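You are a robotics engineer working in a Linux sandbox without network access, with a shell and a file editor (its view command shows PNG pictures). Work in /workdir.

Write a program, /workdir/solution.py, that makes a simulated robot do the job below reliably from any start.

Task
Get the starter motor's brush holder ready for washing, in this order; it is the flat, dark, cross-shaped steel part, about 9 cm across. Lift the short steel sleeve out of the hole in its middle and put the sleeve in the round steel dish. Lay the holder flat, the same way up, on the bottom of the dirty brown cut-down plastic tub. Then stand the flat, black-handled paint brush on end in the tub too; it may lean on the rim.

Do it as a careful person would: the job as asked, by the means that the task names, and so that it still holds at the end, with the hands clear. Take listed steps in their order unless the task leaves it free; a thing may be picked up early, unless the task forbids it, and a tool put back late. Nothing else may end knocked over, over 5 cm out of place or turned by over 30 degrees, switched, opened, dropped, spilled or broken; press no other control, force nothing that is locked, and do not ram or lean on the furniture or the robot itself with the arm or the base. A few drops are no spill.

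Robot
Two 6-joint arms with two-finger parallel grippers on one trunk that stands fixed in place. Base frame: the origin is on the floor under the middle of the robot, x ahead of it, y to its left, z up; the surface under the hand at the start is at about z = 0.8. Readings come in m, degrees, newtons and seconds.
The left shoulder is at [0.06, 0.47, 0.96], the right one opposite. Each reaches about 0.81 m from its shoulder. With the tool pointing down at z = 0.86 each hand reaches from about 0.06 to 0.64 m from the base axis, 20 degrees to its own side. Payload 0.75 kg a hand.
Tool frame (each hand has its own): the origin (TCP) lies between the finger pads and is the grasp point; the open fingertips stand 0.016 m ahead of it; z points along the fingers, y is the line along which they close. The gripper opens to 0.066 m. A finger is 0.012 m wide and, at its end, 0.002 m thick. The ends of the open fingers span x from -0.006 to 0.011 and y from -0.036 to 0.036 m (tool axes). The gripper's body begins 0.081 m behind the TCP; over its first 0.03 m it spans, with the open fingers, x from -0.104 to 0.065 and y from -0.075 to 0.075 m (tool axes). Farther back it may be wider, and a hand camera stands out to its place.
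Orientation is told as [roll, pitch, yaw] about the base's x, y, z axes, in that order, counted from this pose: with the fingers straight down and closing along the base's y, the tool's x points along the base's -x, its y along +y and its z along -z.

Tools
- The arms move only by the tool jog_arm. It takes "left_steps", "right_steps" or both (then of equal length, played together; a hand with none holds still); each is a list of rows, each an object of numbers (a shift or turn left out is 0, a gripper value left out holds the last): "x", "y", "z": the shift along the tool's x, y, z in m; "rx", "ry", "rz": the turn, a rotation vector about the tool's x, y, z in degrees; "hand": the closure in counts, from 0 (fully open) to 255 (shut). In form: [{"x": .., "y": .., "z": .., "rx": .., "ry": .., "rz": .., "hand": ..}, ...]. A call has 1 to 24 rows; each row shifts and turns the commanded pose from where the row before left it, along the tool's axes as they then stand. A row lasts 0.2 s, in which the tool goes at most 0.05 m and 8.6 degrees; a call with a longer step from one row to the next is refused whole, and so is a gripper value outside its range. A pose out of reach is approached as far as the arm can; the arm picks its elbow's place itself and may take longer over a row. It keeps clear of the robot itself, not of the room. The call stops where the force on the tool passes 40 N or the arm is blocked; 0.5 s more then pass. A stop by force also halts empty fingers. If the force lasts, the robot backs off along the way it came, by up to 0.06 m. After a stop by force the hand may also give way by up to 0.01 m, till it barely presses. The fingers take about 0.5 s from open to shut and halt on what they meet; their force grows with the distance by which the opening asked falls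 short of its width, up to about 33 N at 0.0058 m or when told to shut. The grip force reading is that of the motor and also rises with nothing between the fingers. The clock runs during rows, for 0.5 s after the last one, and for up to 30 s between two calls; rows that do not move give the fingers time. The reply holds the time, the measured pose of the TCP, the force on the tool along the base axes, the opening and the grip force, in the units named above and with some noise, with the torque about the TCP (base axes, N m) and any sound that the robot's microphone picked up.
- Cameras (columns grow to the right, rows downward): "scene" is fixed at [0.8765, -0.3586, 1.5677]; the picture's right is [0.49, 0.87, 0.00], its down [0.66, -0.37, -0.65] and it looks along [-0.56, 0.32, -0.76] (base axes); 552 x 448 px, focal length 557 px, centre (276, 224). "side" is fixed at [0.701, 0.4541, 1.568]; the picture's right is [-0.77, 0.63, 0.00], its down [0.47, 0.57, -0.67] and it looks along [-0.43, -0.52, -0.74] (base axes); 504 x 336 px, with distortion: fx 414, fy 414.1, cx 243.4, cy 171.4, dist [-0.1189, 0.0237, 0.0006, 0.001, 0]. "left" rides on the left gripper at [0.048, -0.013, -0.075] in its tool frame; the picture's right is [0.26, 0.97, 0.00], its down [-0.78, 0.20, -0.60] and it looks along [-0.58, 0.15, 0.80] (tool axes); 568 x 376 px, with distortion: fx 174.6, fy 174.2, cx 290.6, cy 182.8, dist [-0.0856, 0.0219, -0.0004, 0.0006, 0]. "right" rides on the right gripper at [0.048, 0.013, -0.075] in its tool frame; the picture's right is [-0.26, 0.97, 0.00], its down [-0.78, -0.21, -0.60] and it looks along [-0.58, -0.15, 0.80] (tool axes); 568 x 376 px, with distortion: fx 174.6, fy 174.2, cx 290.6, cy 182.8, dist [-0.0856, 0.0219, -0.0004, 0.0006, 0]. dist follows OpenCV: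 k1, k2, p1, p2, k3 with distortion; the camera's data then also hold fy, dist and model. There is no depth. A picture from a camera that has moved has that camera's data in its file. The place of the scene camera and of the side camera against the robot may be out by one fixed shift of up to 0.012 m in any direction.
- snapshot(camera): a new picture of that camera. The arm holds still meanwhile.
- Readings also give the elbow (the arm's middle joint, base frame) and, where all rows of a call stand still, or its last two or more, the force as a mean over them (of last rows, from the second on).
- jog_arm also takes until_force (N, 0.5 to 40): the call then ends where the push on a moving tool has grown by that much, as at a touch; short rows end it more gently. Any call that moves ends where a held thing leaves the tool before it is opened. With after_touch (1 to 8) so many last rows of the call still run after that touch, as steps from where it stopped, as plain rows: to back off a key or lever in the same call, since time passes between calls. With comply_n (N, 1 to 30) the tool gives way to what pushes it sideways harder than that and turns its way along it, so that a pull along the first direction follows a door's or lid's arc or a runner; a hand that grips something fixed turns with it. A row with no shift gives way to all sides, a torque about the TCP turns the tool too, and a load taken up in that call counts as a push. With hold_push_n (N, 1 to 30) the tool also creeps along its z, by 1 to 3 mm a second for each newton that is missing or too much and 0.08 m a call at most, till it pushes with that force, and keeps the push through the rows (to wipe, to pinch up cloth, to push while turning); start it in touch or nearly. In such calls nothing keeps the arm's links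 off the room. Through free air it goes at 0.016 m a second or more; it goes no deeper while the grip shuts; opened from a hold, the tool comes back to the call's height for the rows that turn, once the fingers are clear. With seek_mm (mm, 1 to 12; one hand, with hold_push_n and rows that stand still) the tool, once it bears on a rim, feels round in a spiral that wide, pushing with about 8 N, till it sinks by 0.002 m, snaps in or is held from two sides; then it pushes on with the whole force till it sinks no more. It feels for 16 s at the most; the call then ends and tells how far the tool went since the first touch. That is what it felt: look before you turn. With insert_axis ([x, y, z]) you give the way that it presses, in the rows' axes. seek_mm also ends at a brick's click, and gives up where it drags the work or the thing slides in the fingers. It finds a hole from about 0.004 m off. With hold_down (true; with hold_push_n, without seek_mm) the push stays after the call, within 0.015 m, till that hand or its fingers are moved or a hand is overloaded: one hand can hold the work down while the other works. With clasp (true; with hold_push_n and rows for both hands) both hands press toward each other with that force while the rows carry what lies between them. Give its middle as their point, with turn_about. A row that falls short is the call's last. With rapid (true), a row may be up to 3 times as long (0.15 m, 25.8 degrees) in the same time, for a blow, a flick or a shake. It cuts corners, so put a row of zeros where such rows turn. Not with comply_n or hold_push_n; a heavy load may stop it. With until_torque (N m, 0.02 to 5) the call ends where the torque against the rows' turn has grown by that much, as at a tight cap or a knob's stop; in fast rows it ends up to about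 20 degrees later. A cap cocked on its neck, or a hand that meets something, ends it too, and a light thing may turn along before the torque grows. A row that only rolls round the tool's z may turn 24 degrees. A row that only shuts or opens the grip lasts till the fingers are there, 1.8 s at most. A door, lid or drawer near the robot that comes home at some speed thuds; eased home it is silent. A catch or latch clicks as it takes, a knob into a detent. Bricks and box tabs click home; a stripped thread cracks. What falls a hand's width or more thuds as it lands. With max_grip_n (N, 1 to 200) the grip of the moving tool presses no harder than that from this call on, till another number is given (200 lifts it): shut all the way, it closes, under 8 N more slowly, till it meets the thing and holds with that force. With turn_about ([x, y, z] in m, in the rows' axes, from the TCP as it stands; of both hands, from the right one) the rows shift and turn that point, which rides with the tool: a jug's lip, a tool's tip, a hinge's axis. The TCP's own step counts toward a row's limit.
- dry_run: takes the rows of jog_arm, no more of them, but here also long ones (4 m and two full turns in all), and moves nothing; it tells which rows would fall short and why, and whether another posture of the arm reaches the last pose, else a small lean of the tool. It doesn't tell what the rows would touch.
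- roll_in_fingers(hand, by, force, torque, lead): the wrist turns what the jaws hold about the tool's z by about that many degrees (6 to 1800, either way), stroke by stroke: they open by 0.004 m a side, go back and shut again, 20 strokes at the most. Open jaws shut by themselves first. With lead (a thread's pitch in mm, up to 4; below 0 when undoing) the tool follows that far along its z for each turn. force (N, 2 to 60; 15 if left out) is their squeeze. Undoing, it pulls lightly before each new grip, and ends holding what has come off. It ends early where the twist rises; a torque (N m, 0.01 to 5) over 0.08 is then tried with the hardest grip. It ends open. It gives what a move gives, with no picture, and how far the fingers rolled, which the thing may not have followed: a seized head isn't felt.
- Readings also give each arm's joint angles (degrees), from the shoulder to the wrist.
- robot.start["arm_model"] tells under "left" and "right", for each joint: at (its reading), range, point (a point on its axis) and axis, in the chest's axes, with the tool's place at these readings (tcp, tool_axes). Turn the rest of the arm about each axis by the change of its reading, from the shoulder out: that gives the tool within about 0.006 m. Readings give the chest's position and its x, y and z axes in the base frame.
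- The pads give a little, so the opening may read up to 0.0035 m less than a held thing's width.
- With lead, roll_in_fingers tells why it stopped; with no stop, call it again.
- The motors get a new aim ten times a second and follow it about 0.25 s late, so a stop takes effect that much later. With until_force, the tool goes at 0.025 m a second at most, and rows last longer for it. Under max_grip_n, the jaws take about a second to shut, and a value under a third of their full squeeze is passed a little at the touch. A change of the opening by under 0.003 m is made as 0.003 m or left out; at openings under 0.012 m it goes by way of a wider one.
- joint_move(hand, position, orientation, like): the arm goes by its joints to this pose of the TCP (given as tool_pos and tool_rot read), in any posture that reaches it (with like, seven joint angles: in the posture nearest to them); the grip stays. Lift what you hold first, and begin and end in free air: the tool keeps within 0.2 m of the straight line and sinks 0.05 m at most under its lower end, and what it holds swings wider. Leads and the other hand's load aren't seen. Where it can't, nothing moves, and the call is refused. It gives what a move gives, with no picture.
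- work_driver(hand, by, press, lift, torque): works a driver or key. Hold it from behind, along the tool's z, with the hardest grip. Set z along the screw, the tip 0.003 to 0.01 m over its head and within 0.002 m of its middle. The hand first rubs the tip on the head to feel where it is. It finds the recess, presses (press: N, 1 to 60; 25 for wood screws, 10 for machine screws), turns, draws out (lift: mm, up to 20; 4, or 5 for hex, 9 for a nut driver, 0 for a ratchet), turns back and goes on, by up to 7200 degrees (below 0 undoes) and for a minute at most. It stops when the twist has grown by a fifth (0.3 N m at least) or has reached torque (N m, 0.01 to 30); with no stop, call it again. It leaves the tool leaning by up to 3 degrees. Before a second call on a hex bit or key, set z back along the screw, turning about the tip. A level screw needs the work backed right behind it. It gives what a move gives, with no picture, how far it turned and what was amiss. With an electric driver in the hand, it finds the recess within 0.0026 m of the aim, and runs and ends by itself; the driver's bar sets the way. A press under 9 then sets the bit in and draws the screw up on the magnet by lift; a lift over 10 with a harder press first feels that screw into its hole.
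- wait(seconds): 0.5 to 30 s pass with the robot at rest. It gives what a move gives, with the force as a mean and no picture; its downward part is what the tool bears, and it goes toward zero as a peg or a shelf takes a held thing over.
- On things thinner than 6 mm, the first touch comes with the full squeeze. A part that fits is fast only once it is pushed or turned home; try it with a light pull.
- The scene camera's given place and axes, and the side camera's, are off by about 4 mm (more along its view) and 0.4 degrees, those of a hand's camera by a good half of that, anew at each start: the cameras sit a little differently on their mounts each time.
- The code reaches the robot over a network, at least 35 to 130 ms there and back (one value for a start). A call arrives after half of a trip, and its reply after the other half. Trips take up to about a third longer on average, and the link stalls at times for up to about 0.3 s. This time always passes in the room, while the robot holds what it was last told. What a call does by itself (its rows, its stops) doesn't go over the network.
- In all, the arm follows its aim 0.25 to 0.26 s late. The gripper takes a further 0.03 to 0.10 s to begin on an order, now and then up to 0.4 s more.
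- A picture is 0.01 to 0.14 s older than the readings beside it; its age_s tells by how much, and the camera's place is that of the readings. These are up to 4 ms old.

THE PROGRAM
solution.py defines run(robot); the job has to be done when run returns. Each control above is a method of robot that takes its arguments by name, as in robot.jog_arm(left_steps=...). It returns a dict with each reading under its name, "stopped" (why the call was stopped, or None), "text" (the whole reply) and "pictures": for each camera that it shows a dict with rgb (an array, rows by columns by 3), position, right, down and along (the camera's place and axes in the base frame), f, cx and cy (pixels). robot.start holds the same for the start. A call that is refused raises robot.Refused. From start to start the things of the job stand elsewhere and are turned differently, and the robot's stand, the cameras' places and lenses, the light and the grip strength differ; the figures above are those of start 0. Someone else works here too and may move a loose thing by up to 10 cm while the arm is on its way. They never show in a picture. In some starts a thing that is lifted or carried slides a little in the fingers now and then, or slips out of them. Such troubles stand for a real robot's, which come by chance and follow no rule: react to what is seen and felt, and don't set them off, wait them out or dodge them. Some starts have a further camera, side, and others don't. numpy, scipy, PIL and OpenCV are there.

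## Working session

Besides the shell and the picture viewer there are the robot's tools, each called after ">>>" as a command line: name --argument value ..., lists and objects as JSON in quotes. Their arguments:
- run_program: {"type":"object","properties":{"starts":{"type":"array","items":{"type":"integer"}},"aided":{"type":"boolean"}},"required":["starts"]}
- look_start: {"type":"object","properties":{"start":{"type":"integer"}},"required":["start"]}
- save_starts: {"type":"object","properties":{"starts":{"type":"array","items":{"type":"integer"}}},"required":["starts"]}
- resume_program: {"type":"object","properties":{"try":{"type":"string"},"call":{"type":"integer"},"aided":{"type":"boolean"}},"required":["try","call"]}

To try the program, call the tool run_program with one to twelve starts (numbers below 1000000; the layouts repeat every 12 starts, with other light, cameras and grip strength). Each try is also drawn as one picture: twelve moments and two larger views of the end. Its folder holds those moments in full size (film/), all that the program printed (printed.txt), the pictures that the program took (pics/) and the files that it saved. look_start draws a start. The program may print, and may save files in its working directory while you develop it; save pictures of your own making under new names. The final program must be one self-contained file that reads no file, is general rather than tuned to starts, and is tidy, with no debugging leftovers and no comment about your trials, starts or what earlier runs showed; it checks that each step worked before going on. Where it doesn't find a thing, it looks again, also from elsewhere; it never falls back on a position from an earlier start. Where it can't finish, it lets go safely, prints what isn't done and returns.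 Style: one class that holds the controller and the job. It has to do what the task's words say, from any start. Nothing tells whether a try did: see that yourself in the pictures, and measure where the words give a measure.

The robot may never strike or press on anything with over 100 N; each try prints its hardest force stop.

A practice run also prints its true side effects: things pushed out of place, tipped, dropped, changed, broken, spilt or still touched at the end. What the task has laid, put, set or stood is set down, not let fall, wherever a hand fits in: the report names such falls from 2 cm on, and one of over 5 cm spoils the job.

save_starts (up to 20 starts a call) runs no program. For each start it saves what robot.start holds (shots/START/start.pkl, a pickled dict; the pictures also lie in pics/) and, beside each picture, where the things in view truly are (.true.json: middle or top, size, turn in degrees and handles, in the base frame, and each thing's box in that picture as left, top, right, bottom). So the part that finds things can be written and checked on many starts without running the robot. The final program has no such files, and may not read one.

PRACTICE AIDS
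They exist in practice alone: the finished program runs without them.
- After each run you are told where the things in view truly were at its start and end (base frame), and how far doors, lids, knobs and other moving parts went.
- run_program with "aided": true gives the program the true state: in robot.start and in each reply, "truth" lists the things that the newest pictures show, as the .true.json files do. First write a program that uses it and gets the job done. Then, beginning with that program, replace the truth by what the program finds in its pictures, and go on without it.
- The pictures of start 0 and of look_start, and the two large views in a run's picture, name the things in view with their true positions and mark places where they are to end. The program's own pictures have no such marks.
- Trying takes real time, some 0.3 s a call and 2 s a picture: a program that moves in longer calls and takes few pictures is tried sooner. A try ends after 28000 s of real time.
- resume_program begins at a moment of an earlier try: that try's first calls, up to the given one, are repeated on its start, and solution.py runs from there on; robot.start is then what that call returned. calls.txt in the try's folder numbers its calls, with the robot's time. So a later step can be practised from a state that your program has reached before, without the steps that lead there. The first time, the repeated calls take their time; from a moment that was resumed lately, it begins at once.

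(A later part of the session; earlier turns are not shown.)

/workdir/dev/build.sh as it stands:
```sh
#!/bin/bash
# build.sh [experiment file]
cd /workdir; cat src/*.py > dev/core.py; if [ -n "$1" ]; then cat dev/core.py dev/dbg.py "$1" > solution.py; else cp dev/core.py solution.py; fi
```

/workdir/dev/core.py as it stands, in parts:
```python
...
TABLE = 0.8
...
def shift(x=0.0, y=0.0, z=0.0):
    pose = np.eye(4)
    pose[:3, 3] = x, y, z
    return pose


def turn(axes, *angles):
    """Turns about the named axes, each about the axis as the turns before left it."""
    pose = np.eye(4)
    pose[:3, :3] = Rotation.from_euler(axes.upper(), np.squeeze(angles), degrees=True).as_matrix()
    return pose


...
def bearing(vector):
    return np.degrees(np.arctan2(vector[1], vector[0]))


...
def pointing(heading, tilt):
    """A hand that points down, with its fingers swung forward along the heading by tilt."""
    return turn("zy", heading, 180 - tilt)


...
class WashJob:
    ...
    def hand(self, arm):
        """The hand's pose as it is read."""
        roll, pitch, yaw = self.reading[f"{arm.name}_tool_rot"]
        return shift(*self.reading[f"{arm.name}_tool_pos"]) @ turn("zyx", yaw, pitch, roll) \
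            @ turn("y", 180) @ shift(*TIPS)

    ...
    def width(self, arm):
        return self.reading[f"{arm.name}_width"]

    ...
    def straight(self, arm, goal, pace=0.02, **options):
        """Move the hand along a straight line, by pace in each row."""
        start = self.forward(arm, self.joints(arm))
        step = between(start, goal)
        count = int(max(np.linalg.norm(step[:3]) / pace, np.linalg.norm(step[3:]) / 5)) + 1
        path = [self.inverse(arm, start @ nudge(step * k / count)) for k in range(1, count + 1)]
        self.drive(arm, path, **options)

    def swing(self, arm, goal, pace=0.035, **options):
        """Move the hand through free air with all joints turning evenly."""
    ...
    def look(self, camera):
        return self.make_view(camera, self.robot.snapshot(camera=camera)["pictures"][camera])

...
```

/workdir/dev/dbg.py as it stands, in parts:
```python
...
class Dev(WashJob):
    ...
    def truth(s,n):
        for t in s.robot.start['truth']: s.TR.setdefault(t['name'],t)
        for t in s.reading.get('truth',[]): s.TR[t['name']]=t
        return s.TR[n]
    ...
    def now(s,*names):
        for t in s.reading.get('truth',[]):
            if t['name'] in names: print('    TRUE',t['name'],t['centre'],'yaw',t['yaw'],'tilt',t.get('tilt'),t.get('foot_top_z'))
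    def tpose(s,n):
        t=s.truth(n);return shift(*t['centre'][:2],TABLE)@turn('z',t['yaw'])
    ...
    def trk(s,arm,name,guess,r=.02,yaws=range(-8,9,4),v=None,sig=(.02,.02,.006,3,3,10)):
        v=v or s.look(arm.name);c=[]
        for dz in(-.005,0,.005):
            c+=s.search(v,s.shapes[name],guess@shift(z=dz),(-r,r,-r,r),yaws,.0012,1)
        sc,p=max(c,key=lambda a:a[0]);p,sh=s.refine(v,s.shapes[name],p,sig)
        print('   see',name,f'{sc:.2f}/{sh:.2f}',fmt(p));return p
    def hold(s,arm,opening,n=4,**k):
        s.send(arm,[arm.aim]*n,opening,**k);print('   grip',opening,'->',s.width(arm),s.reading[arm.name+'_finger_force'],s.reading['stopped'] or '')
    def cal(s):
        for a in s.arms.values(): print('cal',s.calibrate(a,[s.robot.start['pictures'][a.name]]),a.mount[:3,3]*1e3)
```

>>> run_program --starts '[8,2,0,5]' --aided true

```text
start 8: the program ran to its end; ended at 67 s after 41 calls; force stops 0; side effects: none; picture: runs/006_start8/film.png
truly, at the start (base frame, m): keeper sleeve middle [0.46, 0.0, 0.809], turned -90.0 degrees; dish top [0.525, 0.21, 0.814], turned -122.0 degrees; brush holder middle [0.46, 0.0, 0.806], turned -90.0 degrees; wash tub top [0.584, -0.056, 0.804], turned -9.0 degrees; paint brush middle [0.469, -0.268, 0.806], turned -174.0 degrees; cut-down tub middle [0.584, -0.056, 0.837], turned -9.0 degrees; steel parts dish middle [0.525, 0.21, 0.821], turned -122.0 degrees
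truly, at the end (base frame, m): keeper sleeve middle [0.528, 0.21, 0.823], turned -41.0 degrees; dish top [0.525, 0.21, 0.814], turned -122.0 degrees; brush holder middle [0.528, 0.045, 0.806], turned -91.0 degrees; wash tub top [0.584, -0.056, 0.804], turned -9.0 degrees; paint brush middle [0.469, -0.268, 0.806], turned -174.0 degrees; cut-down tub middle [0.584, -0.056, 0.837], turned -9.0 degrees; steel parts dish middle [0.525, 0.21, 0.821], turned -122.0 degrees; taped carton middle [0.755, 0.063, 0.818], turned -89.0 degrees; scrap of emery cloth middle [0.712, -0.165, 0.806], its own corners [[0.696, -0.122, 0.805], [0.692, -0.207, 0.807], [0.729, -0.208, 0.806], [0.732, -0.124, 0.807]], 94% lying open; starter armature middle [0.791, -0.06, 0.834], turned -131.0 degrees; centre plate middle [0.807, -0.041, 0.839], turned to 0.0 degrees (shut 0.0, open 360.0); shift fork middle [0.817, -0.038, 0.868], turned to -0.0 degrees (shut 0.0, open 22.0); solenoid plunger middle [0.772, -0.155, 0.813], turned -80.0 degrees; drive pinion middle [0.827, -0.017, 0.834], slid to -0.0 (shut 0.0, open 0.015); carbon brush middle [0.74, -0.222, 0.811], turned 10.0 degrees; carbon brush middle [0.728, -0.258, 0.811], turned -80.0 degrees
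truly, parts that move: centre plate turns from 0 (shut) to 360 (open) degrees: 0 at the start, 0 to 0 on the way, 0 at the end; shift fork turns from 0 (shut) to 22 (open) degrees: -0 at the start, -0 to -0 on the way, -0 at the end; drive pinion slides from 0 (shut) to 15 (open) mm: -0 at the start, -0 to -0 on the way, -0 at the end
w -41.0 tilt 0 [0.814, 0.832]
park       t33 err [-1.6  3.2  4.6] [-0.1 -1.1 -0.1] dq [-0.5 -1.3  0.1 -0.1  0.1 -0.5] q3 116 F [9.4, -4.1, 2.8] w 0.0446 0.1 
above      t40 err [-1.5 -1.2 -0.9] [ 0.1 -0.2  0.1] dq [-0.  -0.5  1.   0.1 -0.5  0.2] q3 55 F [-12.7, -19.4, -1.1] w 0.036 0.1 
   see holder 0.82/1.00 [459.5  -3.9 797.6] yaw 0.5 slope 0.8
near       t42 err [-1.2  0.3 -1.9] [-0.2  0.1 -0. ] dq [ 0.2  0.2  0.  -0.5  0.   0.4] q3 57 F [0.8, 4.5, 4.6] w 0.036 0.1 
   see holder 0.20/0.56 [476.    9.8 793.3] yaw -3.1 slope 4.7
nearer     t45 err [-0.5  2.3 -0.9] [ 0.  -0.2 -0. ] dq [ 0.1  1.2 -2.6  0.4  1.2 -0.7] q3 27 F [-18.5, -27.2, 1.2] w 0.036 0.1 
   see holder 0.19/0.51 [487.7  26.  795.9] yaw -7.8 slope 7.9
in         t48 err [-16.3 -19.2  -3. ] [ 1.   0.2 -0.4] dq [ 0.2 -5.8 12.1 -0.4 -6.2  3.2] q3 23 F [4.0, 5.9, 1.8] w 0.036 0.0 
   see holder 0.20/0.50 [487.8  28.8 798.9] yaw -15.3 slope 7.6
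tip in holder [ 18.1 -21.2  -0.2]
   grip 0 -> 0.0 25.8 
    TRUE brush holder [0.528, 0.045, 0.806] yaw -91.0 tilt 0 [0.8, 0.813]
   see holder 0.20/0.00 [481.7  45.  791.6] yaw -7.3 slope 7.6
lift       t53 err [-26.1 -39.   -0.3] [ 0.8  0.1 -0. ] dq [-0.  -5.8 11.2  0.  -5.5  2.6] q3 22 F [17.6, 27.5, -5.3] w 0.0 25.4 
    TRUE brush holder [0.528, 0.045, 0.806] yaw -91.0 tilt 0 [0.8, 0.813]
    TRUE cut-down tub [0.584, -0.056, 0.837] yaw -9.0 tilt 0 [0.8, 0.874]
lift       t56 err [-27.4 -40.2   0.2] [ 1.3 -0.3  0.2] dq [-0.1 -6.1 11.2  0.6 -5.6  2.6] q3 22 F [16.2, 25.8, -3.1] w 0.0 25.9 
    TRUE brush holder [0.528, 0.045, 0.806] yaw -91.0 tilt 0 [0.8, 0.813]
    TRUE cut-down tub [0.584, -0.056, 0.837] yaw -9.0 tilt 0 [0.8, 0.874]
lift       t59 err [-28.3 -44.3  -3.2] [1.1 0.1 0.3] dq [-0.1 -6.1 11.6  0.2 -5.9  2.8] q3 23 F [17.2, 27.1, -4.7] w 0.0 25.4 
    TRUE brush holder [0.528, 0.045, 0.806] yaw -91.0 tilt 0 [0.8, 0.813]
    TRUE cut-down tub [0.584, -0.056, 0.837] yaw -9.0 tilt 0 [0.8, 0.874]
lift       t63 err [-29.9 -49.9  -4.6] [ 1.   0.3 -0.1] dq [-0.2 -6.7 12.7  0.1 -6.3  2.7] q3 24 F [18.2, 28.7, -1.5] w 0.0 25.5 
    TRUE brush holder [0.528, 0.045, 0.806] yaw -91.0 tilt 0 [0.8, 0.813]
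    TRUE cut-down tub [0.584, -0.056, 0.837] yaw -9.0 tilt 0 [0.8, 0.874]
lift       t66 err [-33.4 -54.9  -7.3] [1.2 0.3 0. ] dq [-0.1 -7.2 13.6  0.4 -6.9  3. ] q3 25 F [18.4, 28.2, -0.1] w 0.0 25.7 
    TRUE brush holder [0.528, 0.045, 0.806] yaw -91.0 tilt 0 [0.8, 0.813]
    TRUE cut-down tub [0.584, -0.056, 0.837] yaw -9.0 tilt 0 [0.8, 0.874]

start 2: the program ran to its end; ended at 60 s after 41 calls; force stops 0; side effects: none; picture: runs/006_start2/film.png
truly, at the start (base frame, m): keeper sleeve middle [0.36, -0.1, 0.809], turned -90.0 degrees; dish top [0.332, 0.104, 0.814], turned -26.0 degrees; brush holder middle [0.36, -0.1, 0.806], turned -90.0 degrees; paint brush middle [0.349, -0.359, 0.806], turned 153.0 degrees; cut-down tub middle [0.5, -0.08, 0.837], turned -90.0 degrees; steel parts dish middle [0.332, 0.104, 0.821], turned -26.0 degrees; scrap of emery cloth middle [0.612, -0.265, 0.806], its own corners [[0.596, -0.222, 0.805], [0.592, -0.307, 0.807], [0.629, -0.308, 0.806], [0.632, -0.224, 0.807]], 94% lying open; carbon brush middle [0.628, -0.358, 0.811], turned -80.0 degrees; carbon brush middle [0.64, -0.322, 0.811], turned 10.0 degrees
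truly, at the end (base frame, m): keeper sleeve middle [0.334, 0.107, 0.823], turned -40.0 degrees; dish top [0.332, 0.104, 0.814], turned -26.0 degrees; brush holder middle [0.364, -0.103, 0.806], turned -91.0 degrees; wash tub top [0.5, -0.08, 0.804], turned -90.0 degrees; paint brush middle [0.349, -0.359, 0.806], turned 153.0 degrees; cut-down tub middle [0.5, -0.08, 0.837], turned -90.0 degrees; steel parts dish middle [0.332, 0.104, 0.821], turned -26.0 degrees; taped carton middle [0.655, -0.037, 0.818], turned -89.0 degrees; scrap of emery cloth middle [0.612, -0.265, 0.806], its own corners [[0.596, -0.222, 0.805], [0.592, -0.307, 0.807], [0.629, -0.308, 0.806], [0.632, -0.224, 0.807]], 94% lying open; starter armature middle [0.691, -0.16, 0.834], turned -131.0 degrees; centre plate middle [0.707, -0.141, 0.839], turned to 0.0 degrees (shut 0.0, open 360.0); shift fork middle [0.717, -0.139, 0.868], turned to -0.0 degrees (shut 0.0, open 22.0); solenoid plunger middle [0.671, -0.255, 0.813], turned -80.0 degrees; drive pinion middle [0.727, -0.118, 0.834], slid to -0.0 (shut 0.0, open 0.015); carbon brush middle [0.64, -0.322, 0.811], turned 10.0 degrees; carbon brush middle [0.628, -0.358, 0.811], turned -80.0 degrees
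truly, parts that move: centre plate turns from 0 (shut) to 360 (open) degrees: 0 at the start, 0 to 0 on the way, 0 at the end; shift fork turns from 0 (shut) to 22 (open) degrees: -0 at the start, -0 to -0 on the way, -0 at the end; drive pinion slides from 0 (shut) to 15 (open) mm: -0 at the start, -0 to -0 on the way, -0 at the end
0.5  1.1 -1.1 -0.8] q3 117 F [11.8, -5.1, 4.8] w 0.0447 0.0 
above      t40 err [-0.3 -1.2 -3.3] [-0.2 -0.   0.1] dq [ 0.1  0.2  0.4 -0.3 -0.3  0.6] q3 100 F [-6.7, -15.0, 0.4] w 0.0361 0.0 
   see holder 0.85/1.00 [362.  -98.2 810.3] yaw -0.1 slope 1.2
near       t41 err [-1.4  0.2  0.1] [-0.3  0.3 -0.1] dq [ 0.3  0.   0.  -0.5  0.3  0.6] q3 101 F [0.1, 1.7, 6.3] w 0.0361 0.1 
   see holder 0.81/1.00 [360.9 -97.  809.8] yaw -0.0 slope 1.9
nearer     t44 err [ 1.   0.3 -0.8] [-0.2 -0.1 -0.1] dq [-0.1  0.3 -0.3  0.2  0.1 -0.4] q3 98 F [-9.6, -13.6, 2.9] w 0.0361 0.0 
   see holder 0.74/1.00 [360.  -96.6 808.8] yaw 0.1 slope 2.1
in         t47 err [-0.2 -0.  -0.2] [-0.1 -0.1 -0. ] dq [ 0.   0.  -0.2  0.2  0.3 -0.3] q3 98 F [-9.5, -13.1, 4.9] w 0.0361 0.0 
   see holder 0.67/0.97 [359.4 -96.2 808.7] yaw 0.3 slope 2.0
tip in holder [29.3 -0.5  7.2]
   grip 0 -> 0.0163 23.3 
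    TRUE brush holder [0.36, -0.098, 0.806] yaw -91.0 tilt 0 [0.8, 0.813]
   see holder 0.45/0.66 [360.5 -97.1 809.1] yaw -0.5 slope 4.5
lift       t51 err [-0.4 -1.4 -3.9] [-0.4 -0.  -0.5] dq [-0.   0.4  0.2 -0.3  0.  -0.1] q3 95 F [-1.5, -4.9, -8.1] w 0.0163 22.8 
    TRUE brush holder [0.359, -0.101, 0.813] yaw -91.0 tilt 11 [0.798, 0.828]
    TRUE cut-down tub [0.5, -0.08, 0.837] yaw -90.0 tilt 0 [0.8, 0.874]
lift       t52 err [-0.5 -2.5 -7. ] [-0.5 -0.3 -0.3] dq [-0.1  0.6  0.4 -0.3 -0.4  0.3] q3 95 F [0.9, -0.6, -9.4] w 0.0163 22.8 
    TRUE brush holder [0.361, -0.1, 0.82] yaw -91.0 tilt 22 [0.798, 0.842]
    TRUE cut-down tub [0.5, -0.08, 0.837] yaw -90.0 tilt 0 [0.8, 0.874]
lift       t54 err [  1.   -3.7 -21.2] [-1.  -0.3 -0.3] dq [-0.2  2.3  0.8 -1.3 -1.6  1.8] q3 94 F [1.4, 0.9, 1.2] w 0.0 17.7 stopped in row 3 (right hand): the held thing left the tool; the commanded pose is now the measured one
    TRUE brush holder [0.364, -0.103, 0.806] yaw -91.0 tilt 0 [0.8, 0.813]
    TRUE cut-down tub [0.5, -0.08, 0.837] yaw -90.0 tilt 0 [0.8, 0.874]
lift       t57 err [-2.6 -0.9  0.2] [ 0.1 -0.5  0. ] dq [ 0.1 -0.3  0.4  0.5 -0.1 -0.2] q3 92 F [0.0, -0.5, -9.1] w 0.0 17.9 
    TRUE brush holder [0.364, -0.103, 0.806] yaw -91.0 tilt 0 [0.8, 0.813]
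    TRUE cut-down tub [0.5, -0.08, 0.837] yaw -90.0 tilt 0 [0.8, 0.874]
lift       t59 err [-0.9 -0.4 -1.1] [-0.  -0.5 -0. ] dq [-0.1  0.  -0.   0.5  0.  -0.5] q3 89 F [-0.6, -2.7, -9.2] w 0.0 18.8 
    TRUE brush holder [0.364, -0.103, 0.806] yaw -91.0 tilt 0 [0.8, 0.813]
    TRUE cut-down tub [0.5, -0.08, 0.837] yaw -90.0 tilt 0 [0.8, 0.874]

start 0: the program ran to its end; ended at 117 s after 88 calls; force stops 1, the hardest at 40 N; side effects: none; picture: runs/006_start0/film.png
truly, at the start (base frame, m): keeper sleeve middle [0.41, -0.05, 0.809], turned -90.0 degrees; dish top [0.421, 0.183, 0.814], turned -64.0 degrees; brush holder middle [0.41, -0.05, 0.806], turned -90.0 degrees; wash tub top [0.55, -0.03, 0.804], turned -90.0 degrees; paint brush middle [0.438, -0.294, 0.806], turned -6.0 degrees; cut-down tub middle [0.55, -0.03, 0.837], turned -90.0 degrees; steel parts dish middle [0.421, 0.183, 0.821], turned -64.0 degrees; scrap of emery cloth middle [0.662, -0.215, 0.806], its own corners [[0.646, -0.172, 0.805], [0.642, -0.257, 0.807], [0.679, -0.258, 0.806], [0.682, -0.174, 0.807]], 94% lying open
truly, at the end (base frame, m): keeper sleeve middle [0.424, 0.184, 0.823], turned -44.0 degrees; dish top [0.421, 0.183, 0.814], turned -64.0 degrees; brush holder middle [0.556, -0.027, 0.81], turned -62.0 degrees; wash tub top [0.55, -0.03, 0.804], turned -90.0 degrees; paint brush middle [0.439, -0.298, 0.806], turned -6.0 degrees; cut-down tub middle [0.55, -0.03, 0.837], turned -90.0 degrees; steel parts dish middle [0.421, 0.183, 0.821], turned -64.0 degrees
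truly, parts that move: centre plate turns from 0 (shut) to 360 (open) degrees: 0 at the start, 0 to 0 on the way, 0 at the end; shift fork turns from 0 (shut) to 22 (open) degrees: -0 at the start, -0 to -0 on the way, -0 at the end; drive pinion slides from 0 (shut) to 15 (open) mm: -0 at the start, -0 to -0 on the way, -0 at the end; spring coil slides from 0 (shut) to 5 (open) mm: 0 at the start, 0 to 0 on the way, 0 at the end; spray trigger turns from 0 (shut) to 16 (open) degrees: -0 at the start, -0 to -0 on the way, -0 at the end
se is now the measured one
    TRUE paint brush [0.439, -0.299, 0.806] yaw -6.0 tilt 0 [0.8, 0.813]
   see brush 0.69/0.80 [ 438.9 -302.3  794.7] yaw -3.2 slope 1.7
lift       t90 err [2.6 0.7 6. ] [0.7 0.7 0.7] dq [-0.2 -0.8 -0.2  0.3 -0.1 -0. ] q3 128 F [0.6, 0.3, -11.0] w 0.0174 0.1 
lift       t93 err [ 2.6 -1.1  4.2] [0.2 0.4 0.5] dq [-0.4 -0.2 -0.5  0.1  0.1 -0.2] q3 117 F [1.8, 1.6, -8.6] w 0.0174 0.1 
   see brush 0.17/0.44 [ 423.1 -322.6  950. ] yaw -7.9 slope 4.4
    TRUE paint brush [0.439, -0.298, 0.806] yaw -6.0 tilt 0 [0.8, 0.813]
in hand [-20.6 -11.8  -5.8   3.    0.6  -4.6]
[ 44.7  42.6  59.5 -32.2  28.1  39.5]
back       t98 err [ 3.4 -3.2 -2.2] [0.6 0.2 0.2] dq [-0.4  0.2 -0.1  0.1  0.2 -0. ] q3 92 F [-9.0, -11.5, -1.2] w 0.0174 0.1 
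   see tub 0.80/1.00 [552.3 -41.  800.4] yaw 26.9 slope 2.1
    TRUE paint brush [0.439, -0.298, 0.806] yaw -6.0 tilt 0 [0.8, 0.813]
    TRUE cut-down tub [0.55, -0.03, 0.837] yaw -90.0 tilt 0 [0.8, 0.874]
over       t101 err [ 1.2 -1.3 -4.4] [ 0.7  0.6 -0.1] dq [ 0.   0.7 -0.7 -0.5  0.9  0.2] q3 53 F [-17.7, -17.5, -3.9] w 0.0174 0.1 
    TRUE paint brush [0.439, -0.298, 0.806] yaw -6.0 tilt 0 [0.8, 0.813]
    TRUE cut-down tub [0.55, -0.03, 0.837] yaw -90.0 tilt 0 [0.8, 0.874]
mid        t103 err [ 0.7 -1.8 -0.2] [ 0.5  0.3 -0. ] dq [-0.   0.1 -0.3 -0.2  0.7 -0. ] q3 57 F [2.6, 3.2, 6.3] w 0.0174 0.0 
    TRUE paint brush [0.439, -0.298, 0.806] yaw -6.0 tilt 0 [0.8, 0.813]
    TRUE cut-down tub [0.55, -0.03, 0.837] yaw -90.0 tilt 0 [0.8, 0.874]
down       t106 err [-0.2 -1.1 -2.7] [ 0.1 -0.  -0.3] dq [-0.1 -0.   0.6 -0.7 -0.3  0.4] q3 60 F [3.0, 3.8, 4.4] w 0.0174 0.1 
    TRUE paint brush [0.439, -0.298, 0.806] yaw -6.0 tilt 0 [0.8, 0.813]
    TRUE cut-down tub [0.55, -0.03, 0.837] yaw -90.0 tilt 0 [0.8, 0.874]
   grip 0.04 -> 0.0402 0.0 
    TRUE paint brush [0.439, -0.298, 0.806] yaw -6.0 tilt 0 [0.8, 0.813]
    TRUE cut-down tub [0.55, -0.03, 0.837] yaw -90.0 tilt 0 [0.8, 0.874]
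away       t110 err [  0.6  -3.1 -14.2] [ 0.5  1.1 -0.2] dq [-0.3  0.9  0.6 -0.3 -0.1  0.3] q3 73 F [13.9, 15.5, -2.7] w 0.0402 0.1 
away       t113 err [-0.6  1.3 -0. ] [0.  0.3 0.1] dq [ 0.2  0.1 -0.5  1.6  0.3 -1.4] q3 104 F [9.7, 12.9, -3.4] w 0.0402 0.1 
    TRUE paint brush [0.439, -0.298, 0.806] yaw -6.0 tilt 0 [0.8, 0.813]
    TRUE cut-down tub [0.55, -0.03, 0.837] yaw -90.0 tilt 0 [0.8, 0.874]
park       t117 err [-0.5  0.5  3.3] [-0.1 -1.6  0.4] dq [ 0.1 -1.2  0.3  0.  -0.7  0.5] q3 116 F [9.8, 4.5, 3.3] w 0.0402 0.1

start 5: the program ran to its end; ended at 122 s after 89 calls; force stops 0; side effects: none; picture: runs/006_start5/film.png
truly, at the start (base frame, m): keeper sleeve middle [0.36, -0.1, 0.809], turned -90.0 degrees; dish top [0.352, 0.123, 0.814], turned -78.0 degrees; brush holder middle [0.36, -0.1, 0.806], turned -90.0 degrees; wash tub top [0.5, -0.08, 0.804], turned -90.0 degrees; paint brush middle [0.441, -0.352, 0.806], turned 62.0 degrees; cut-down tub middle [0.5, -0.08, 0.837], turned -90.0 degrees; steel parts dish middle [0.352, 0.123, 0.821], turned -78.0 degrees; carbon brush middle [0.628, -0.358, 0.811], turned -80.0 degrees; scrap of emery cloth middle [0.612, -0.265, 0.806], its own corners [[0.596, -0.222, 0.805], [0.592, -0.307, 0.807], [0.629, -0.308, 0.806], [0.632, -0.224, 0.807]], 94% lying open; carbon brush middle [0.64, -0.322, 0.811], turned 10.0 degrees; solenoid plunger middle [0.671, -0.255, 0.813], turned -80.0 degrees; starter armature middle [0.691, -0.16, 0.834], turned -131.0 degrees; worn carbon brush middle [0.727, -0.42, 0.811], turned -120.0 degrees; shaft cap middle [0.734, -0.27, 0.811], turned -90.0 degrees; rubber ring middle [0.722, -0.233, 0.806], turned -90.0 degrees; green screwdriver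 middle [0.705, -0.406, 0.814], turned -156.0 degrees
truly, at the end (base frame, m): keeper sleeve middle [0.35, 0.124, 0.823], turned -44.0 degrees; dish top [0.352, 0.123, 0.814], turned -78.0 degrees; brush holder middle [0.508, -0.07, 0.81], turned -58.0 degrees; wash tub top [0.5, -0.08, 0.804], turned -90.0 degrees; paint brush middle [0.546, -0.05, 0.904], turned -153.0 degrees; cut-down tub middle [0.5, -0.08, 0.837], turned -90.0 degrees; steel parts dish middle [0.352, 0.123, 0.821], turned -78.0 degrees; carbon brush middle [0.628, -0.358, 0.811], turned -80.0 degrees; scrap of emery cloth middle [0.612, -0.265, 0.806], its own corners [[0.596, -0.222, 0.805], [0.592, -0.307, 0.807], [0.629, -0.308, 0.806], [0.632, -0.224, 0.807]], 94% lying open; carbon brush middle [0.64, -0.322, 0.811], turned 10.0 degrees
truly, parts that move: centre plate turns from 0 (shut) to 360 (open) degrees: 0 at the start, 0 to 0 on the way, 0 at the end; shift fork turns from 0 (shut) to 22 (open) degrees: -0 at the start, -0 to -0 on the way, -0 at the end; drive pinion slides from 0 (shut) to 15 (open) mm: -0 at the start, -0 to -0 on the way, -0 at the end; spring coil slides from 0 (shut) to 5 (open) mm: 0 at the start, 0 to 0 on the way, 0 at the end; spray trigger turns from 0 (shut) to 16 (open) degrees: -0 at the start, -0 to -0 on the way, -0 at the end; tester switch turns from -18 (shut) to 18 (open) degrees: -17.9 at the start, -17.9 to -17.9 on the way, -17.9 at the end
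1 
    TRUE paint brush [0.44, -0.352, 0.806] yaw 62.0 tilt 0 [0.8, 0.813]
   see brush 0.64/0.80 [ 439.1 -357.3  796.5] yaw 61.5 slope 3.1
lift       t96 err [1.4 2.1 3.5] [0.  0.5 0.5] dq [ 0.1 -0.3 -0.3  0.4  0.4  0.3] q3 128 F [11.4, 0.6, -7.7] w 0.0129 32.8 
lift       t98 err [2.8 0.6 3.5] [-0.6  1.   0. ] dq [-0.2 -0.3 -0.   1.  -0.5 -0.6] q3 119 F [0.6, 1.1, -10.0] w 0.0129 33.1 
   see brush 0.50/0.72 [ 431.1 -358.5  954.4] yaw 60.6 slope 11.2
    TRUE paint brush [0.43, -0.361, 0.965] yaw 61.0 tilt 2 [0.955, 0.975]
in hand [ 3.9  0.8 -3.5 -4.1 -3.3 -1.2]
[ 46.2  29.1  83.4 -49.6  21.2  59.2]
back       t104 err [ 1.5 -0.5 -1.3] [ 0.5 -0.2 -0.1] dq [ 0.   0.3 -0.  -1.3  0.2  1.1] q3 107 F [-5.1, -8.7, -1.3] w 0.0129 32.9 
   see tub 0.26/0.52 [482.1 -81.2 816.1] yaw 26.6 slope 2.1
    TRUE paint brush [0.427, -0.116, 0.994] yaw -150.0 tilt 77 [0.896, 1.091]
    TRUE cut-down tub [0.5, -0.08, 0.837] yaw -90.0 tilt 0 [0.8, 0.874]
over       t106 err [-2.6  2.8 -2. ] [-0.1 -0.   0.5] dq [ 0.5  0.1  0.2 -0.8 -0.   1.5] q3 79 F [-14.2, -15.0, -4.8] w 0.0129 32.4 
    TRUE paint brush [0.526, -0.058, 0.985] yaw -154.0 tilt 76 [0.888, 1.082]
    TRUE cut-down tub [0.5, -0.08, 0.837] yaw -90.0 tilt 0 [0.8, 0.874]
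mid        t108 err [ 0.5 -2.1 -2.8] [ 0.5 -0.  -0.3] dq [-0.   0.1  0.4 -1.5  0.1  1.3] q3 82 F [1.9, 3.0, 5.8] w 0.0129 33.0 
    TRUE paint brush [0.54, -0.06, 0.93] yaw -150.0 tilt 76 [0.833, 1.028]
    TRUE cut-down tub [0.5, -0.08, 0.837] yaw -90.0 tilt 0 [0.8, 0.874]
down       t110 err [1.4 1.1 5.6] [ 0.1 -0.8 -0.4] dq [ 0.1 -0.1 -0.3 -1.1  0.2  0.5] q3 83 F [0.6, 2.2, 8.4] w 0.0129 33.3 
    TRUE paint brush [0.543, -0.056, 0.913] yaw -150.0 tilt 77 [0.815, 1.011]
    TRUE cut-down tub [0.5, -0.08, 0.837] yaw -90.0 tilt 0 [0.8, 0.874]
   grip 0.04 -> 0.0398 0.1 
    TRUE paint brush [0.546, -0.05, 0.904] yaw -153.0 tilt 68 [0.809, 0.999]
    TRUE cut-down tub [0.5, -0.08, 0.837] yaw -90.0 tilt 0 [0.8, 0.874]
away       t115 err [ 2.3 -0.5 -7.3] [ 0.5  0.4 -0.3] dq [-0.   1.  -0.2 -0.9  0.1  0.8] q3 92 F [14.3, 13.1, -3.7] w 0.0398 0.1 
away       t118 err [ 0.3 -0.4  0.5] [ 0.3 -0.4  0.1] dq [ 0.2  0.1  0.1 -1.1  0.4  1.2] q3 119 F [10.2, 12.3, -1.6] w 0.0398 0.0 
    TRUE paint brush [0.546, -0.05, 0.904] yaw -153.0 tilt 68 [0.809, 0.999]
    TRUE cut-down tub [0.5, -0.08, 0.837] yaw -90.0 tilt 0 [0.8, 0.874]
park       t122 err [-0.4  5.   7. ] [-1.3 -1.9  0.5] dq [ 0.1 -1.2 -0.4  1.2 -0.3  0.5] q3 116 F [0.6, 2.0, -9.0] w 0.0398 0.0
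```

```bash
cd /workdir; ls runs; for s in 0 5; do echo == $s; sed -n '24,88p' runs/006_start$s/printed.txt | cut -c1-230; done
```

```text
002_start0
003_start0
004_start0
005_start8
006_start0
006_start2
006_start5
006_start8
== 0
    TRUE keeper sleeve [0.424, 0.184, 0.823] yaw -44.0 tilt 1 [0.814, 0.832]
   grip 0.045 -> 0.0456 0.0 
up         t31 err [-0.7  0.8  0.4] [-0.1 -0.2 -0. ] dq [-0.  -0.3  0.5 -0.1 -0.4  0.2] q3 105 F [-0.5, 1.7, -9.3] w 0.0456 0.1 
    TRUE keeper sleeve [0.424, 0.184, 0.823] yaw -44.0 tilt 0 [0.814, 0.832]
park       t34 err [0.1 0.2 3.7] [ 0.7 -1.1 -0.3] dq [-0.6 -0.8 -0.1  0.6 -0.2 -0.4] q3 116 F [10.9, -4.6, 4.4] w 0.0456 0.0 
above      t41 err [-2.3 -1.9 -1.5] [-0.3  0.  -0.2] dq [ 0.2 -0.2  0.6 -0.4  0.1  0.4] q3 81 F [-7.4, -13.1, 1.5] w 0.036 0.2 
   see holder 0.84/1.00 [409.2 -56.1 800.8] yaw 2.1 slope 1.6
near       t43 err [-2.9 -0.5 -2.2] [-0.1 -0.2 -0.3] dq [ 0.2 -0.   0.4  0.  -0.1  0.1] q3 83 F [-0.7, 0.6, 4.9] w 0.036 0.0 
   see holder 0.88/1.00 [410.3 -55.2 800.8] yaw 2.0 slope 1.6
nearer     t45 err [-1.5  1.2 -1.4] [ 0.1 -0.2 -0.5] dq [ 0.1  0.1  0.1  0.  -0.2 -0.3] q3 80 F [-10.2, -14.3, 2.6] w 0.036 0.2 
   see holder 0.70/1.00 [411.1 -55.7 801.2] yaw 2.0 slope 1.7
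in         t48 err [-1.4  0.2 -0.9] [-0.1 -0.4 -0.1] dq [ 0.   0.1 -0.2  0.5  0.3 -0.5] q3 79 F [-8.3, -13.3, 3.5] w 0.036 0.0 
   see holder 0.65/0.95 [411.4 -55.8 801.3] yaw 2.2 slope 2.0
tip in holder [27.2  0.2  6.3]
   grip 0 -> 0.0162 33.3 
    TRUE brush holder [0.412, -0.051, 0.807] yaw -91.0 tilt 0 [0.8, 0.813]
   see holder 0.40/0.53 [412.4 -57.3 801.3] yaw 1.4 slope 1.6
lift       t52 err [-1.4 -0.1 -4.6] [-0.7 -0.3 -0.3] dq [ 0.2  0.7 -0.4 -0.   0.5 -0.1] q3 79 F [7.9, 13.0, -8.9] w 0.0162 32.9 
    TRUE brush holder [0.412, -0.053, 0.817] yaw -91.0 tilt 0 [0.811, 0.824]
    TRUE cut-down tub [0.55, -0.03, 0.837] yaw -90.0 tilt 0 [0.8, 0.874]
lift       t54 err [ 0.4  1.5 -0. ] [ 0.3 -0.1  0.1] dq [-0.1  0.1 -0.3  0.3 -0.  -0.1] q3 78 F [-0.4, -0.2, -9.7] w 0.0162 33.2 
    TRUE brush holder [0.414, -0.052, 0.837] yaw -91.0 tilt 1 [0.83, 0.844]
    TRUE cut-down tub [0.55, -0.03, 0.837] yaw -90.0 tilt 0 [0.8, 0.874]
lift       t56 err [-0.1  0.3 -0.8] [0.3 0.1 0.3] dq [-0.  -0.   0.3 -0.1 -0.4  0.4] q3 78 F [0.5, -0.2, -9.5] w 0.0162 33.0 
    TRUE brush holder [0.414, -0.053, 0.856] yaw -92.0 tilt 1 [0.849, 0.863]
    TRUE cut-down tub [0.55, -0.03, 0.837] yaw -90.0 tilt 0 [0.8, 0.874]
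lift       t58 err [-0.7  0.6  1.3] [ 0.2 -0.  -0.2] dq [ 0.  -0.2  0.   0.1 -0.  -0.3] q3 76 F [-0.3, -0.2, -8.9] w 0.0162 32.9 
    TRUE brush holder [0.414, -0.053, 0.878] yaw -91.0 tilt 1 [0.871, 0.885]
    TRUE cut-down tub [0.55, -0.03, 0.837] yaw -90.0 tilt 0 [0.8, 0.874]
lift       t60 err [-0.8  0.6 -1.2] [ 0.1  0.1 -0.1] dq [ 0.1  0.   0.3 -0.1 -0.4  0. ] q3 74 F [0.9, 0.2, -9.5] w 0.0162 33.3 
    TRUE brush holder [0.415, -0.053, 0.901] yaw -91.0 tilt 1 [0.894, 0.908]
    TRUE cut-down tub [0.55, -0.03, 0.837] yaw -90.0 tilt 0 [0.8, 0.874]
[  43.1   62.6   36.1   -6.5   53.9 -166.3] [  43.4   53.8   39.9   -6.2   58.9 -166.6]
tub        t62 err [-0.8 -0.9 -1.3] [-0.1 -0.2  0.1] dq [-0.  -0.1  0.4 -0.1 -0.2  0.2] q3 51 F [-18.8, -17.1, -2.3] w 0.0162 33.0 
   see tub 0.71/0.79 [550.2 -35.2 803.2] yaw 31.9 slope 0.7
    TRUE brush holder [0.524, -0.043, 0.893] yaw -61.0 tilt 9 [0.881, 0.905]
    TRUE cut-down tub [0.55, -0.03, 0.837] yaw -90.0 tilt 0 [0.8, 0.874]
rim        t64 err [-1.3  0.3 -2.1] [-0.  -0.3  0.3] dq [ 0.   0.1  0.2  0.1 -0.1  0.3] q3 39 F [-23.4, -21.5, -3.7] w 0.0162 32.7 
   see tub 0.66/0.83 [552.2 -35.7 803.4] yaw 31.9 slope 0.9
    TRUE brush holder [0.543, -0.035, 0.88] yaw -62.0 tilt 8 [0.869, 0.892]
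    TRUE cut-down tub [0.55, -0.03, 0.837] yaw -90.0 tilt 0 [0.8, 0.874]
mid        t66 err [-2.  -0.3 -7.1] [ 0.1 -0.8  0.3] dq [ 0.1  0.7 -0.1  0.1  0.2  0.2] q3 42 F [4.9, 4.8, 3.5] w 0.0162 33.3 
   see tub 0.50/0.59 [552.6 -34.5 801.9] yaw 31.9 slope 1.3
    TRUE brush holder [0.548, -0.033, 0.836] yaw -61.0 tilt 9 [0.824, 0.848]
    TRUE cut-down tub [0.55, -0.03, 0.837] yaw -90.0 tilt 0 [0.8, 0.874]
low        t68 err [0.3 1.7 3. ] [-0.   0.1 -0.1] dq [ 0.1  0.2 -0.9 -0.   0.5 -0.2] q3 40 F [-21.8, -19.3, 0.9] w 0.0162 32.8 
   see tub 0.43/0.56 [553.9 -33.  801.4] yaw 31.9 slope 3.3
    TRUE brush holder [0.557, -0.027, 0.821] yaw -61.0 tilt 10 [0.808, 0.835]
    TRUE cut-down tub [0.55, -0.03, 0.837] yaw -90.0 tilt 0 [0.8, 0.874]
down       t70 err [0.6 2.3 4.8] [ 0.2  0.5 -0.1] dq [ 0.1 -0.2 -0.5  0.2  0.1 -0.3] q3 40 F [1.7, 3.0, 7.3] w 0.0162 32.6 
   see tub 0.47/0.54 [553.6 -35.7 802.5] yaw 31.9 slope 1.5
    TRUE brush holder [0.557, -0.026, 0.812] yaw -61.0 tilt 3 [0.803, 0.821]
    TRUE cut-down tub [0.55, -0.03, 0.837] yaw -90.0 tilt 0 [0.8, 0.874]
   grip 0.023 -> 0.0231 0.1 
    TRUE brush holder [0.558, -0.026, 0.81] yaw -61.0 tilt 0 [0.804, 0.817]
    TRUE cut-down tub [0.55, -0.03, 0.837] yaw -90.0 tilt 0 [0.8, 0.874]
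up         t75 err [-1.2 -1.7 -4.7] [-0.1 -0.5  0. ] dq [-0.   0.1  0.5 -0.  -0.2  0.1] q3 45 F [24.1, 20.7, -5.3] w 0.0231 0.1 
up         t77 err [-1.6  0.  -2.5] [-0.2 -0.6 -0.3] dq [ 0.1  0.3 -0.4 -0.   0.6 -0.2] q3 49 F [20.6, 18.6, -2.6] w 0.0231 0.1 
   see holder 0.64/1.00 [557.5 -31.8 806. ] yaw 31.5 slope 1.0
    TRUE brush holder [0.556, -0.027, 0.81] yaw -62.0 tilt 0 [0.804, 0.817]
    TRUE cut-down tub [0.55, -0.03, 0.837] yaw -90.0 tilt 0 [0.8, 0.874]
[  36.6   13.7  127.5  -34.7   26.5 -107.8]
above      t80 err [-1.2  2.   6.9] [0.7 0.5 0.3] dq [ 0.2 -0.9 -0.   0.2  0.2  0.1] q3 112 F [13.2, 9.5, 1.1] w 0.0402 0.0 
   see brush 0.70/0.92 [ 434.1 -298.7  791.2] yaw -3.5 slope 0.9
near       t82 err [-0.7 -1.2  1.5] [0.3 0.2 0.4] dq [-0.1 -0.5  0.4  0.  -0.3  0.2] q3 123 F [2.4, 0.3, 6.0] w 0.0402 0.1 
== 5
    TRUE keeper sleeve [0.349, 0.124, 0.823] yaw -44.0 tilt 1 [0.814, 0.832]
   grip 0.045 -> 0.0445 0.0 
up         t31 err [-2.4  1.2  0.1] [ 0.3 -0.1 -0.5] dq [-0.  -0.4  0.6  0.5 -0.3  0. ] q3 108 F [0.8, -0.1, -10.1] w 0.0445 0.1 
    TRUE keeper sleeve [0.35, 0.124, 0.823] yaw -44.0 tilt 0 [0.814, 0.832]
park       t34 err [-2.7  1.2  3.2] [ 0.9 -0.5  0. ] dq [-0.9 -0.9  0.1  0.9  0.4 -1. ] q3 116 F [12.0, -4.4, 4.3] w 0.0445 0.0 
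above      t40 err [ 4.2 -3.8 -1.2] [-0.9  0.4 -0.4] dq [-0.4  0.3  0.  -0.8  0.3 -0.3] q3 100 F [-6.5, -14.0, 0.0] w 0.0361 0.1 
   see holder 0.84/1.00 [348.9 -87.9 800.8] yaw 1.4 slope 1.1
near       t42 err [ 1.4 -2.  -0.3] [-0.6  0.4  0.3] dq [-0.   0.1 -0.  -0.6  0.4  0.6] q3 100 F [1.3, 3.1, 6.2] w 0.0361 0.1 
   see holder 0.83/1.00 [349.2 -88.4 799.7] yaw 1.2 slope 1.5
nearer     t44 err [ 0.2 -2.5 -1.7] [-0.5 -0.1 -0.2] dq [-0.1  0.2  0.2 -0.2  0.3  0.1] q3 100 F [-8.3, -12.4, 3.9] w 0.0361 0.1 
   see holder 0.70/1.00 [349.8 -90.1 800.3] yaw 1.3 slope 1.9
in         t47 err [ 0.2  0.1 -0.3] [-0.   0.3 -0.1] dq [ 0.1 -0.   0.1 -0.7 -0.1  0.6] q3 99 F [-8.8, -12.2, 4.8] w 0.0361 0.0 
   see holder 0.64/0.97 [350.4 -90.7 800.4] yaw 1.2 slope 1.7
tip in holder [28.7  0.8  6.5]
   grip 0 -> 0.0162 33.0 
    TRUE brush holder [0.359, -0.095, 0.806] yaw -89.0 tilt 0 [0.8, 0.813]
   see holder 0.41/0.57 [350.5 -87.7 800.7] yaw 3.2 slope 2.0
lift       t51 err [ 0.5 -3.  -2.4] [-0.5  0.4 -0.6] dq [ 0.   0.1  0.4 -1.2 -0.1  0.5] q3 98 F [-1.8, -1.4, -10.2] w 0.0162 32.8 
    TRUE brush holder [0.36, -0.096, 0.819] yaw -87.0 tilt 2 [0.812, 0.827]
    TRUE cut-down tub [0.5, -0.08, 0.837] yaw -90.0 tilt 0 [0.8, 0.874]
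lift       t52 err [ 1.3 -2.1 -1.4] [-0.6  0.5 -0.8] dq [ 0.   0.2  0.1 -1.1  0.3  0.1] q3 97 F [-0.3, -2.1, -9.8] w 0.0162 33.1 
    TRUE brush holder [0.361, -0.096, 0.835] yaw -87.0 tilt 2 [0.827, 0.843]
    TRUE cut-down tub [0.5, -0.08, 0.837] yaw -90.0 tilt 0 [0.8, 0.874]
lift       t54 err [ 1.  -0.7 -0.2] [-0.4  0.4 -1. ] dq [ 0.1  0.2 -0.  -0.9  0.1 -0.3] q3 96 F [-0.7, -0.3, -10.3] w 0.0162 33.4 
    TRUE brush holder [0.361, -0.094, 0.856] yaw -86.0 tilt 2 [0.848, 0.864]
    TRUE cut-down tub [0.5, -0.08, 0.837] yaw -90.0 tilt 0 [0.8, 0.874]
lift       t56 err [0.6 0.3 0.1] [-0.2  0.4 -0.2] dq [ 0.2  0.2 -0.1 -0.7  0.1  0.4] q3 95 F [-0.4, -1.4, -9.9] w 0.0162 32.9 
    TRUE brush holder [0.361, -0.093, 0.876] yaw -87.0 tilt 1 [0.869, 0.884]
    TRUE cut-down tub [0.5, -0.08, 0.837] yaw -90.0 tilt 0 [0.8, 0.874]
lift       t59 err [-0.7  1.  -0.6] [ 0.   0.3 -0.1] dq [ 0.3 -0.   0.3 -0.5 -0.3  0.5] q3 93 F [-0.6, -0.2, -8.8] w 0.0162 33.3 
    TRUE brush holder [0.36, -0.093, 0.901] yaw -87.0 tilt 1 [0.893, 0.908]
    TRUE cut-down tub [0.5, -0.08, 0.837] yaw -90.0 tilt 0 [0.8, 0.874]
[  42.9   44.1   72.5   -9.    36.2 -162.7] [  43.2   35.6   73.8   -7.9   43.4 -163.9]
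tub        t60 err [1.  2.  2.6] [ 0.4  0.5 -0.2] dq [-0.  -0.  -0.2  0.4 -0.4 -0.6] q3 79 F [-13.9, -11.7, -0.1] w 0.0162 32.7 
   see tub 0.71/0.79 [495.6 -77.3 809.4] yaw 31.5 slope 4.4
    TRUE brush holder [0.478, -0.097, 0.9] yaw -58.0 tilt 1 [0.892, 0.907]
    TRUE cut-down tub [0.5, -0.08, 0.837] yaw -90.0 tilt 0 [0.8, 0.874]
rim        t62 err [-0.3 -0.3  0. ] [0.3 0.1 0. ] dq [-0.1 -0.2  0.4  0.3 -0.4 -0.3] q3 68 F [-16.3, -16.5, -2.6] w 0.0162 33.3 
   see tub 0.53/0.80 [497.6 -73.  804.7] yaw 31.6 slope 1.1
    TRUE brush holder [0.491, -0.079, 0.892] yaw -58.0 tilt 6 [0.881, 0.904]
    TRUE cut-down tub [0.5, -0.08, 0.837] yaw -90.0 tilt 0 [0.8, 0.874]
mid        t65 err [-1.5  0.  -1.7] [ 0.1 -0.3  0.4] dq [0.1 0.  0.1 0.3 0.1 0.1] q3 74 F [2.3, 3.6, 5.1] w 0.0162 32.9 
   see tub 0.49/0.63 [498.1 -72.3 804.3] yaw 31.6 slope 3.5
    TRUE brush holder [0.496, -0.077, 0.845] yaw -59.0 tilt 1 [0.838, 0.853]
    TRUE cut-down tub [0.5, -0.08, 0.837] yaw -90.0 tilt 0 [0.8, 0.874]
low        t67 err [-0.3 -0.5 -1.1] [ 0.1  0.3 -0.1] dq [-0.  -0.1  0.6 -0.2 -0.7  0. ] q3 76 F [3.3, 4.0, 5.3] w 0.0162 33.2 
   see tub 0.47/0.54 [497.3 -74.8 804.7] yaw 31.6 slope 2.4
    TRUE brush holder [0.504, -0.074, 0.822] yaw -58.0 tilt 2 [0.814, 0.83]
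    TRUE cut-down tub [0.5, -0.08, 0.837] yaw -90.0 tilt 0 [0.8, 0.874]
down       t68 err [2.8 1.5 3.5] [-0.1  0.8  0.2] dq [-0.  -0.  -0.3 -0.6 -0.3  0.7] q3 75 F [-12.6, -11.8, 4.0] w 0.0162 33.0 
   see tub 0.46/0.44 [499.3 -72.1 802.4] yaw 31.5 slope 5.8
    TRUE brush holder [0.509, -0.071, 0.812] yaw -58.0 tilt 3 [0.803, 0.82]
    TRUE cut-down tub [0.5, -0.08, 0.837] yaw -90.0 tilt 0 [0.8, 0.874]
   grip 0.023 -> 0.0232 0.1 
    TRUE brush holder [0.509, -0.07, 0.81] yaw -58.0 tilt 0 [0.804, 0.817]
    TRUE cut-down tub [0.5, -0.08, 0.837] yaw -90.0 tilt 0 [0.8, 0.874]
up         t73 err [ 0.4 -1.5 -1.2] [-0.1 -0.  -0. ] dq [-0.1 -0.   0.3 -0.2 -0.2  0. ] q3 78 F [16.0, 15.0, -5.1] w 0.0232 0.0 
up         t74 err [-3.  -0.5 -1.6] [-0.1 -0.2 -0.4] dq [ 0.2 -0.2  0.7 -0.3 -0.2  0. ] q3 81 F [10.8, 10.8, -4.0] w 0.0232 0.0 
   see holder 0.68/1.00 [506.5 -61.5 808.7] yaw 32.8 slope 1.6
    TRUE brush holder [0.509, -0.07, 0.81] yaw -58.0 tilt 0 [0.804, 0.817]
    TRUE cut-down tub [0.5, -0.08, 0.837] yaw -90.0 tilt 0 [0.8, 0.874]
[  1.5  14.5 126.2  36.2  33.5  90. ]
above      t85 err [1.5 3.1 8.9] [-0.2  1.3 -0.2] dq [-0.1 -0.7 -0.5  1.1  0.4 -0.5] q3 112 F [15.0, 3.0, -0.8] w 0.0403 0.1 
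   see brush 0.66/0.96 [ 446.3 -349.9  789.6] yaw 62.8 slope 1.4
near       t87 err [3.6 1.4 3.6] [-0.6  0.9 -0.2] dq [-0.1 -0.3 -0.2  1.  -0.4 -1. ] q3 119 F [2.9, 0.3, 6.5] w 0.0403 0.0 
```

```bash
cd /workdir && cat >> dev/dbg.py <<'E'
    def sleeve_out(s):
        L,R=s.arms['left'],s.arms['right']
        s.swing(R,shift(.28,-.40,1.03)@pointing(15,0))
        H=s.tpose('brush holder');H=shift(*H[:3,3])
        G=lambda z:H@shift(z=z)@pointing(-90,22)
        s.swing(L,G(.09),opening=0.046);H=s.trk(L,'holder',H)
        s.straight(L,G(.03),pace=.012);H=s.trk(L,'holder',H)
        s.straight(L,G(.009),pace=.003,touching=True)
        s.hold(L,0,6,max_grip_n=15)
        s.straight(L,G(.04),pace=.004);s.straight(L,G(.09))
        D=s.tpose('steel parts dish');D=shift(*D[:3,3])
        P=lambda z:D@shift(z=z)@pointing(-45,22)
        s.swing(L,P(.09));s.straight(L,P(.035));s.straight(L,P(.021),pace=.004,touching=True)
        s.hold(L,.045);s.straight(L,P(.09))
        s.swing(L,shift(.28,.40,1.03)@pointing(-15,0));s.look('scene');s.now('keeper sleeve','brush holder')
    def tl(s,n):
        t=s.truth(n);return f"tilt {t['tilt']} z {t['centre'][2]:.3f}"
E
cat > dev/e6.py <<'E'
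def run(robot):
    s=Dev(robot);s.cal();L,R=s.arms['left'],s.arms['right']
    s.sleeve_out()
    H0=s.tpose('brush holder');H0=shift(*H0[:3,3])
    T=[('box',.029,0,.007,28,20),('box',.029,0,.005,28,20),('box',.022,0,.007,28,20),('box',.022,0,.005,28,20),
       ('wall',.026,.0078,.006,28,20),('box',.021,0,.004,0,20),('box',.029,0,.004,0,20),('box',.029,0,.004,14,20),('wall',.022,.0078,.004,0,20),
       ('notch',0,0,.004,0,20),('notch',0,0,.005,12,20),('box',.029,0,.005,28,8),('box',.029,0,.005,28,200),('wall',.029,.0078,.006,28,10)]
    for kind,r,y,z,t,f in T:
        print('=====',kind,r,y,z,t,f)
        tr=s.truth('brush holder');H=shift(*tr['centre'][:2],TABLE)@turn('z',(tr['yaw']+45)%90-45)
        if tr['tilt']>20: print('holder lost');return
        g=shift(r,y,z)@pointing(0,t)@turn('z',180)
        if kind=='notch': g=turn('z',45 if bearing(H[:2,0])<0 else -45)@g
        op=dict(box=.03,wall=.014,notch=.055)[kind]
        G=lambda z,b=0:H@shift(-b,0,z)@g
        s.swing(R,G(.06,.03),opening=.04);H=s.trk(R,'holder',H)
        s.straight(R,G(.02,.005),pace=.008);H=s.trk(R,'holder',H)
        s.straight(R,G(.012),pace=.003,opening=op)
        s.straight(R,G(0),pace=.002,touching=True);print('   tip in holder',(np.linalg.inv(H)@s.hand(R))[:3,3]*1e3)
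        s.hold(R,0,8,max_grip_n=f);o=[]
        for zz,b in ((.012,0),(.025,0),(.03,.04),(.03,-.02),(.025,0)):
            s.straight(R,G(zz,b),pace=.004 if b==0 else .02);o.append(s.tl('brush holder')+f' w{s.width(R)*1e3:.1f}')
            if s.reading['stopped'] or s.truth('brush holder')['tilt']>18: break
        print('   ',' | '.join(o))
        s.straight(R,G(.001),pace=.004,touching=True);s.hold(R,op);s.straight(R,G(.04),pace=.008)
E
bash dev/build.sh dev/e6.py
```

```text
(no output)
```

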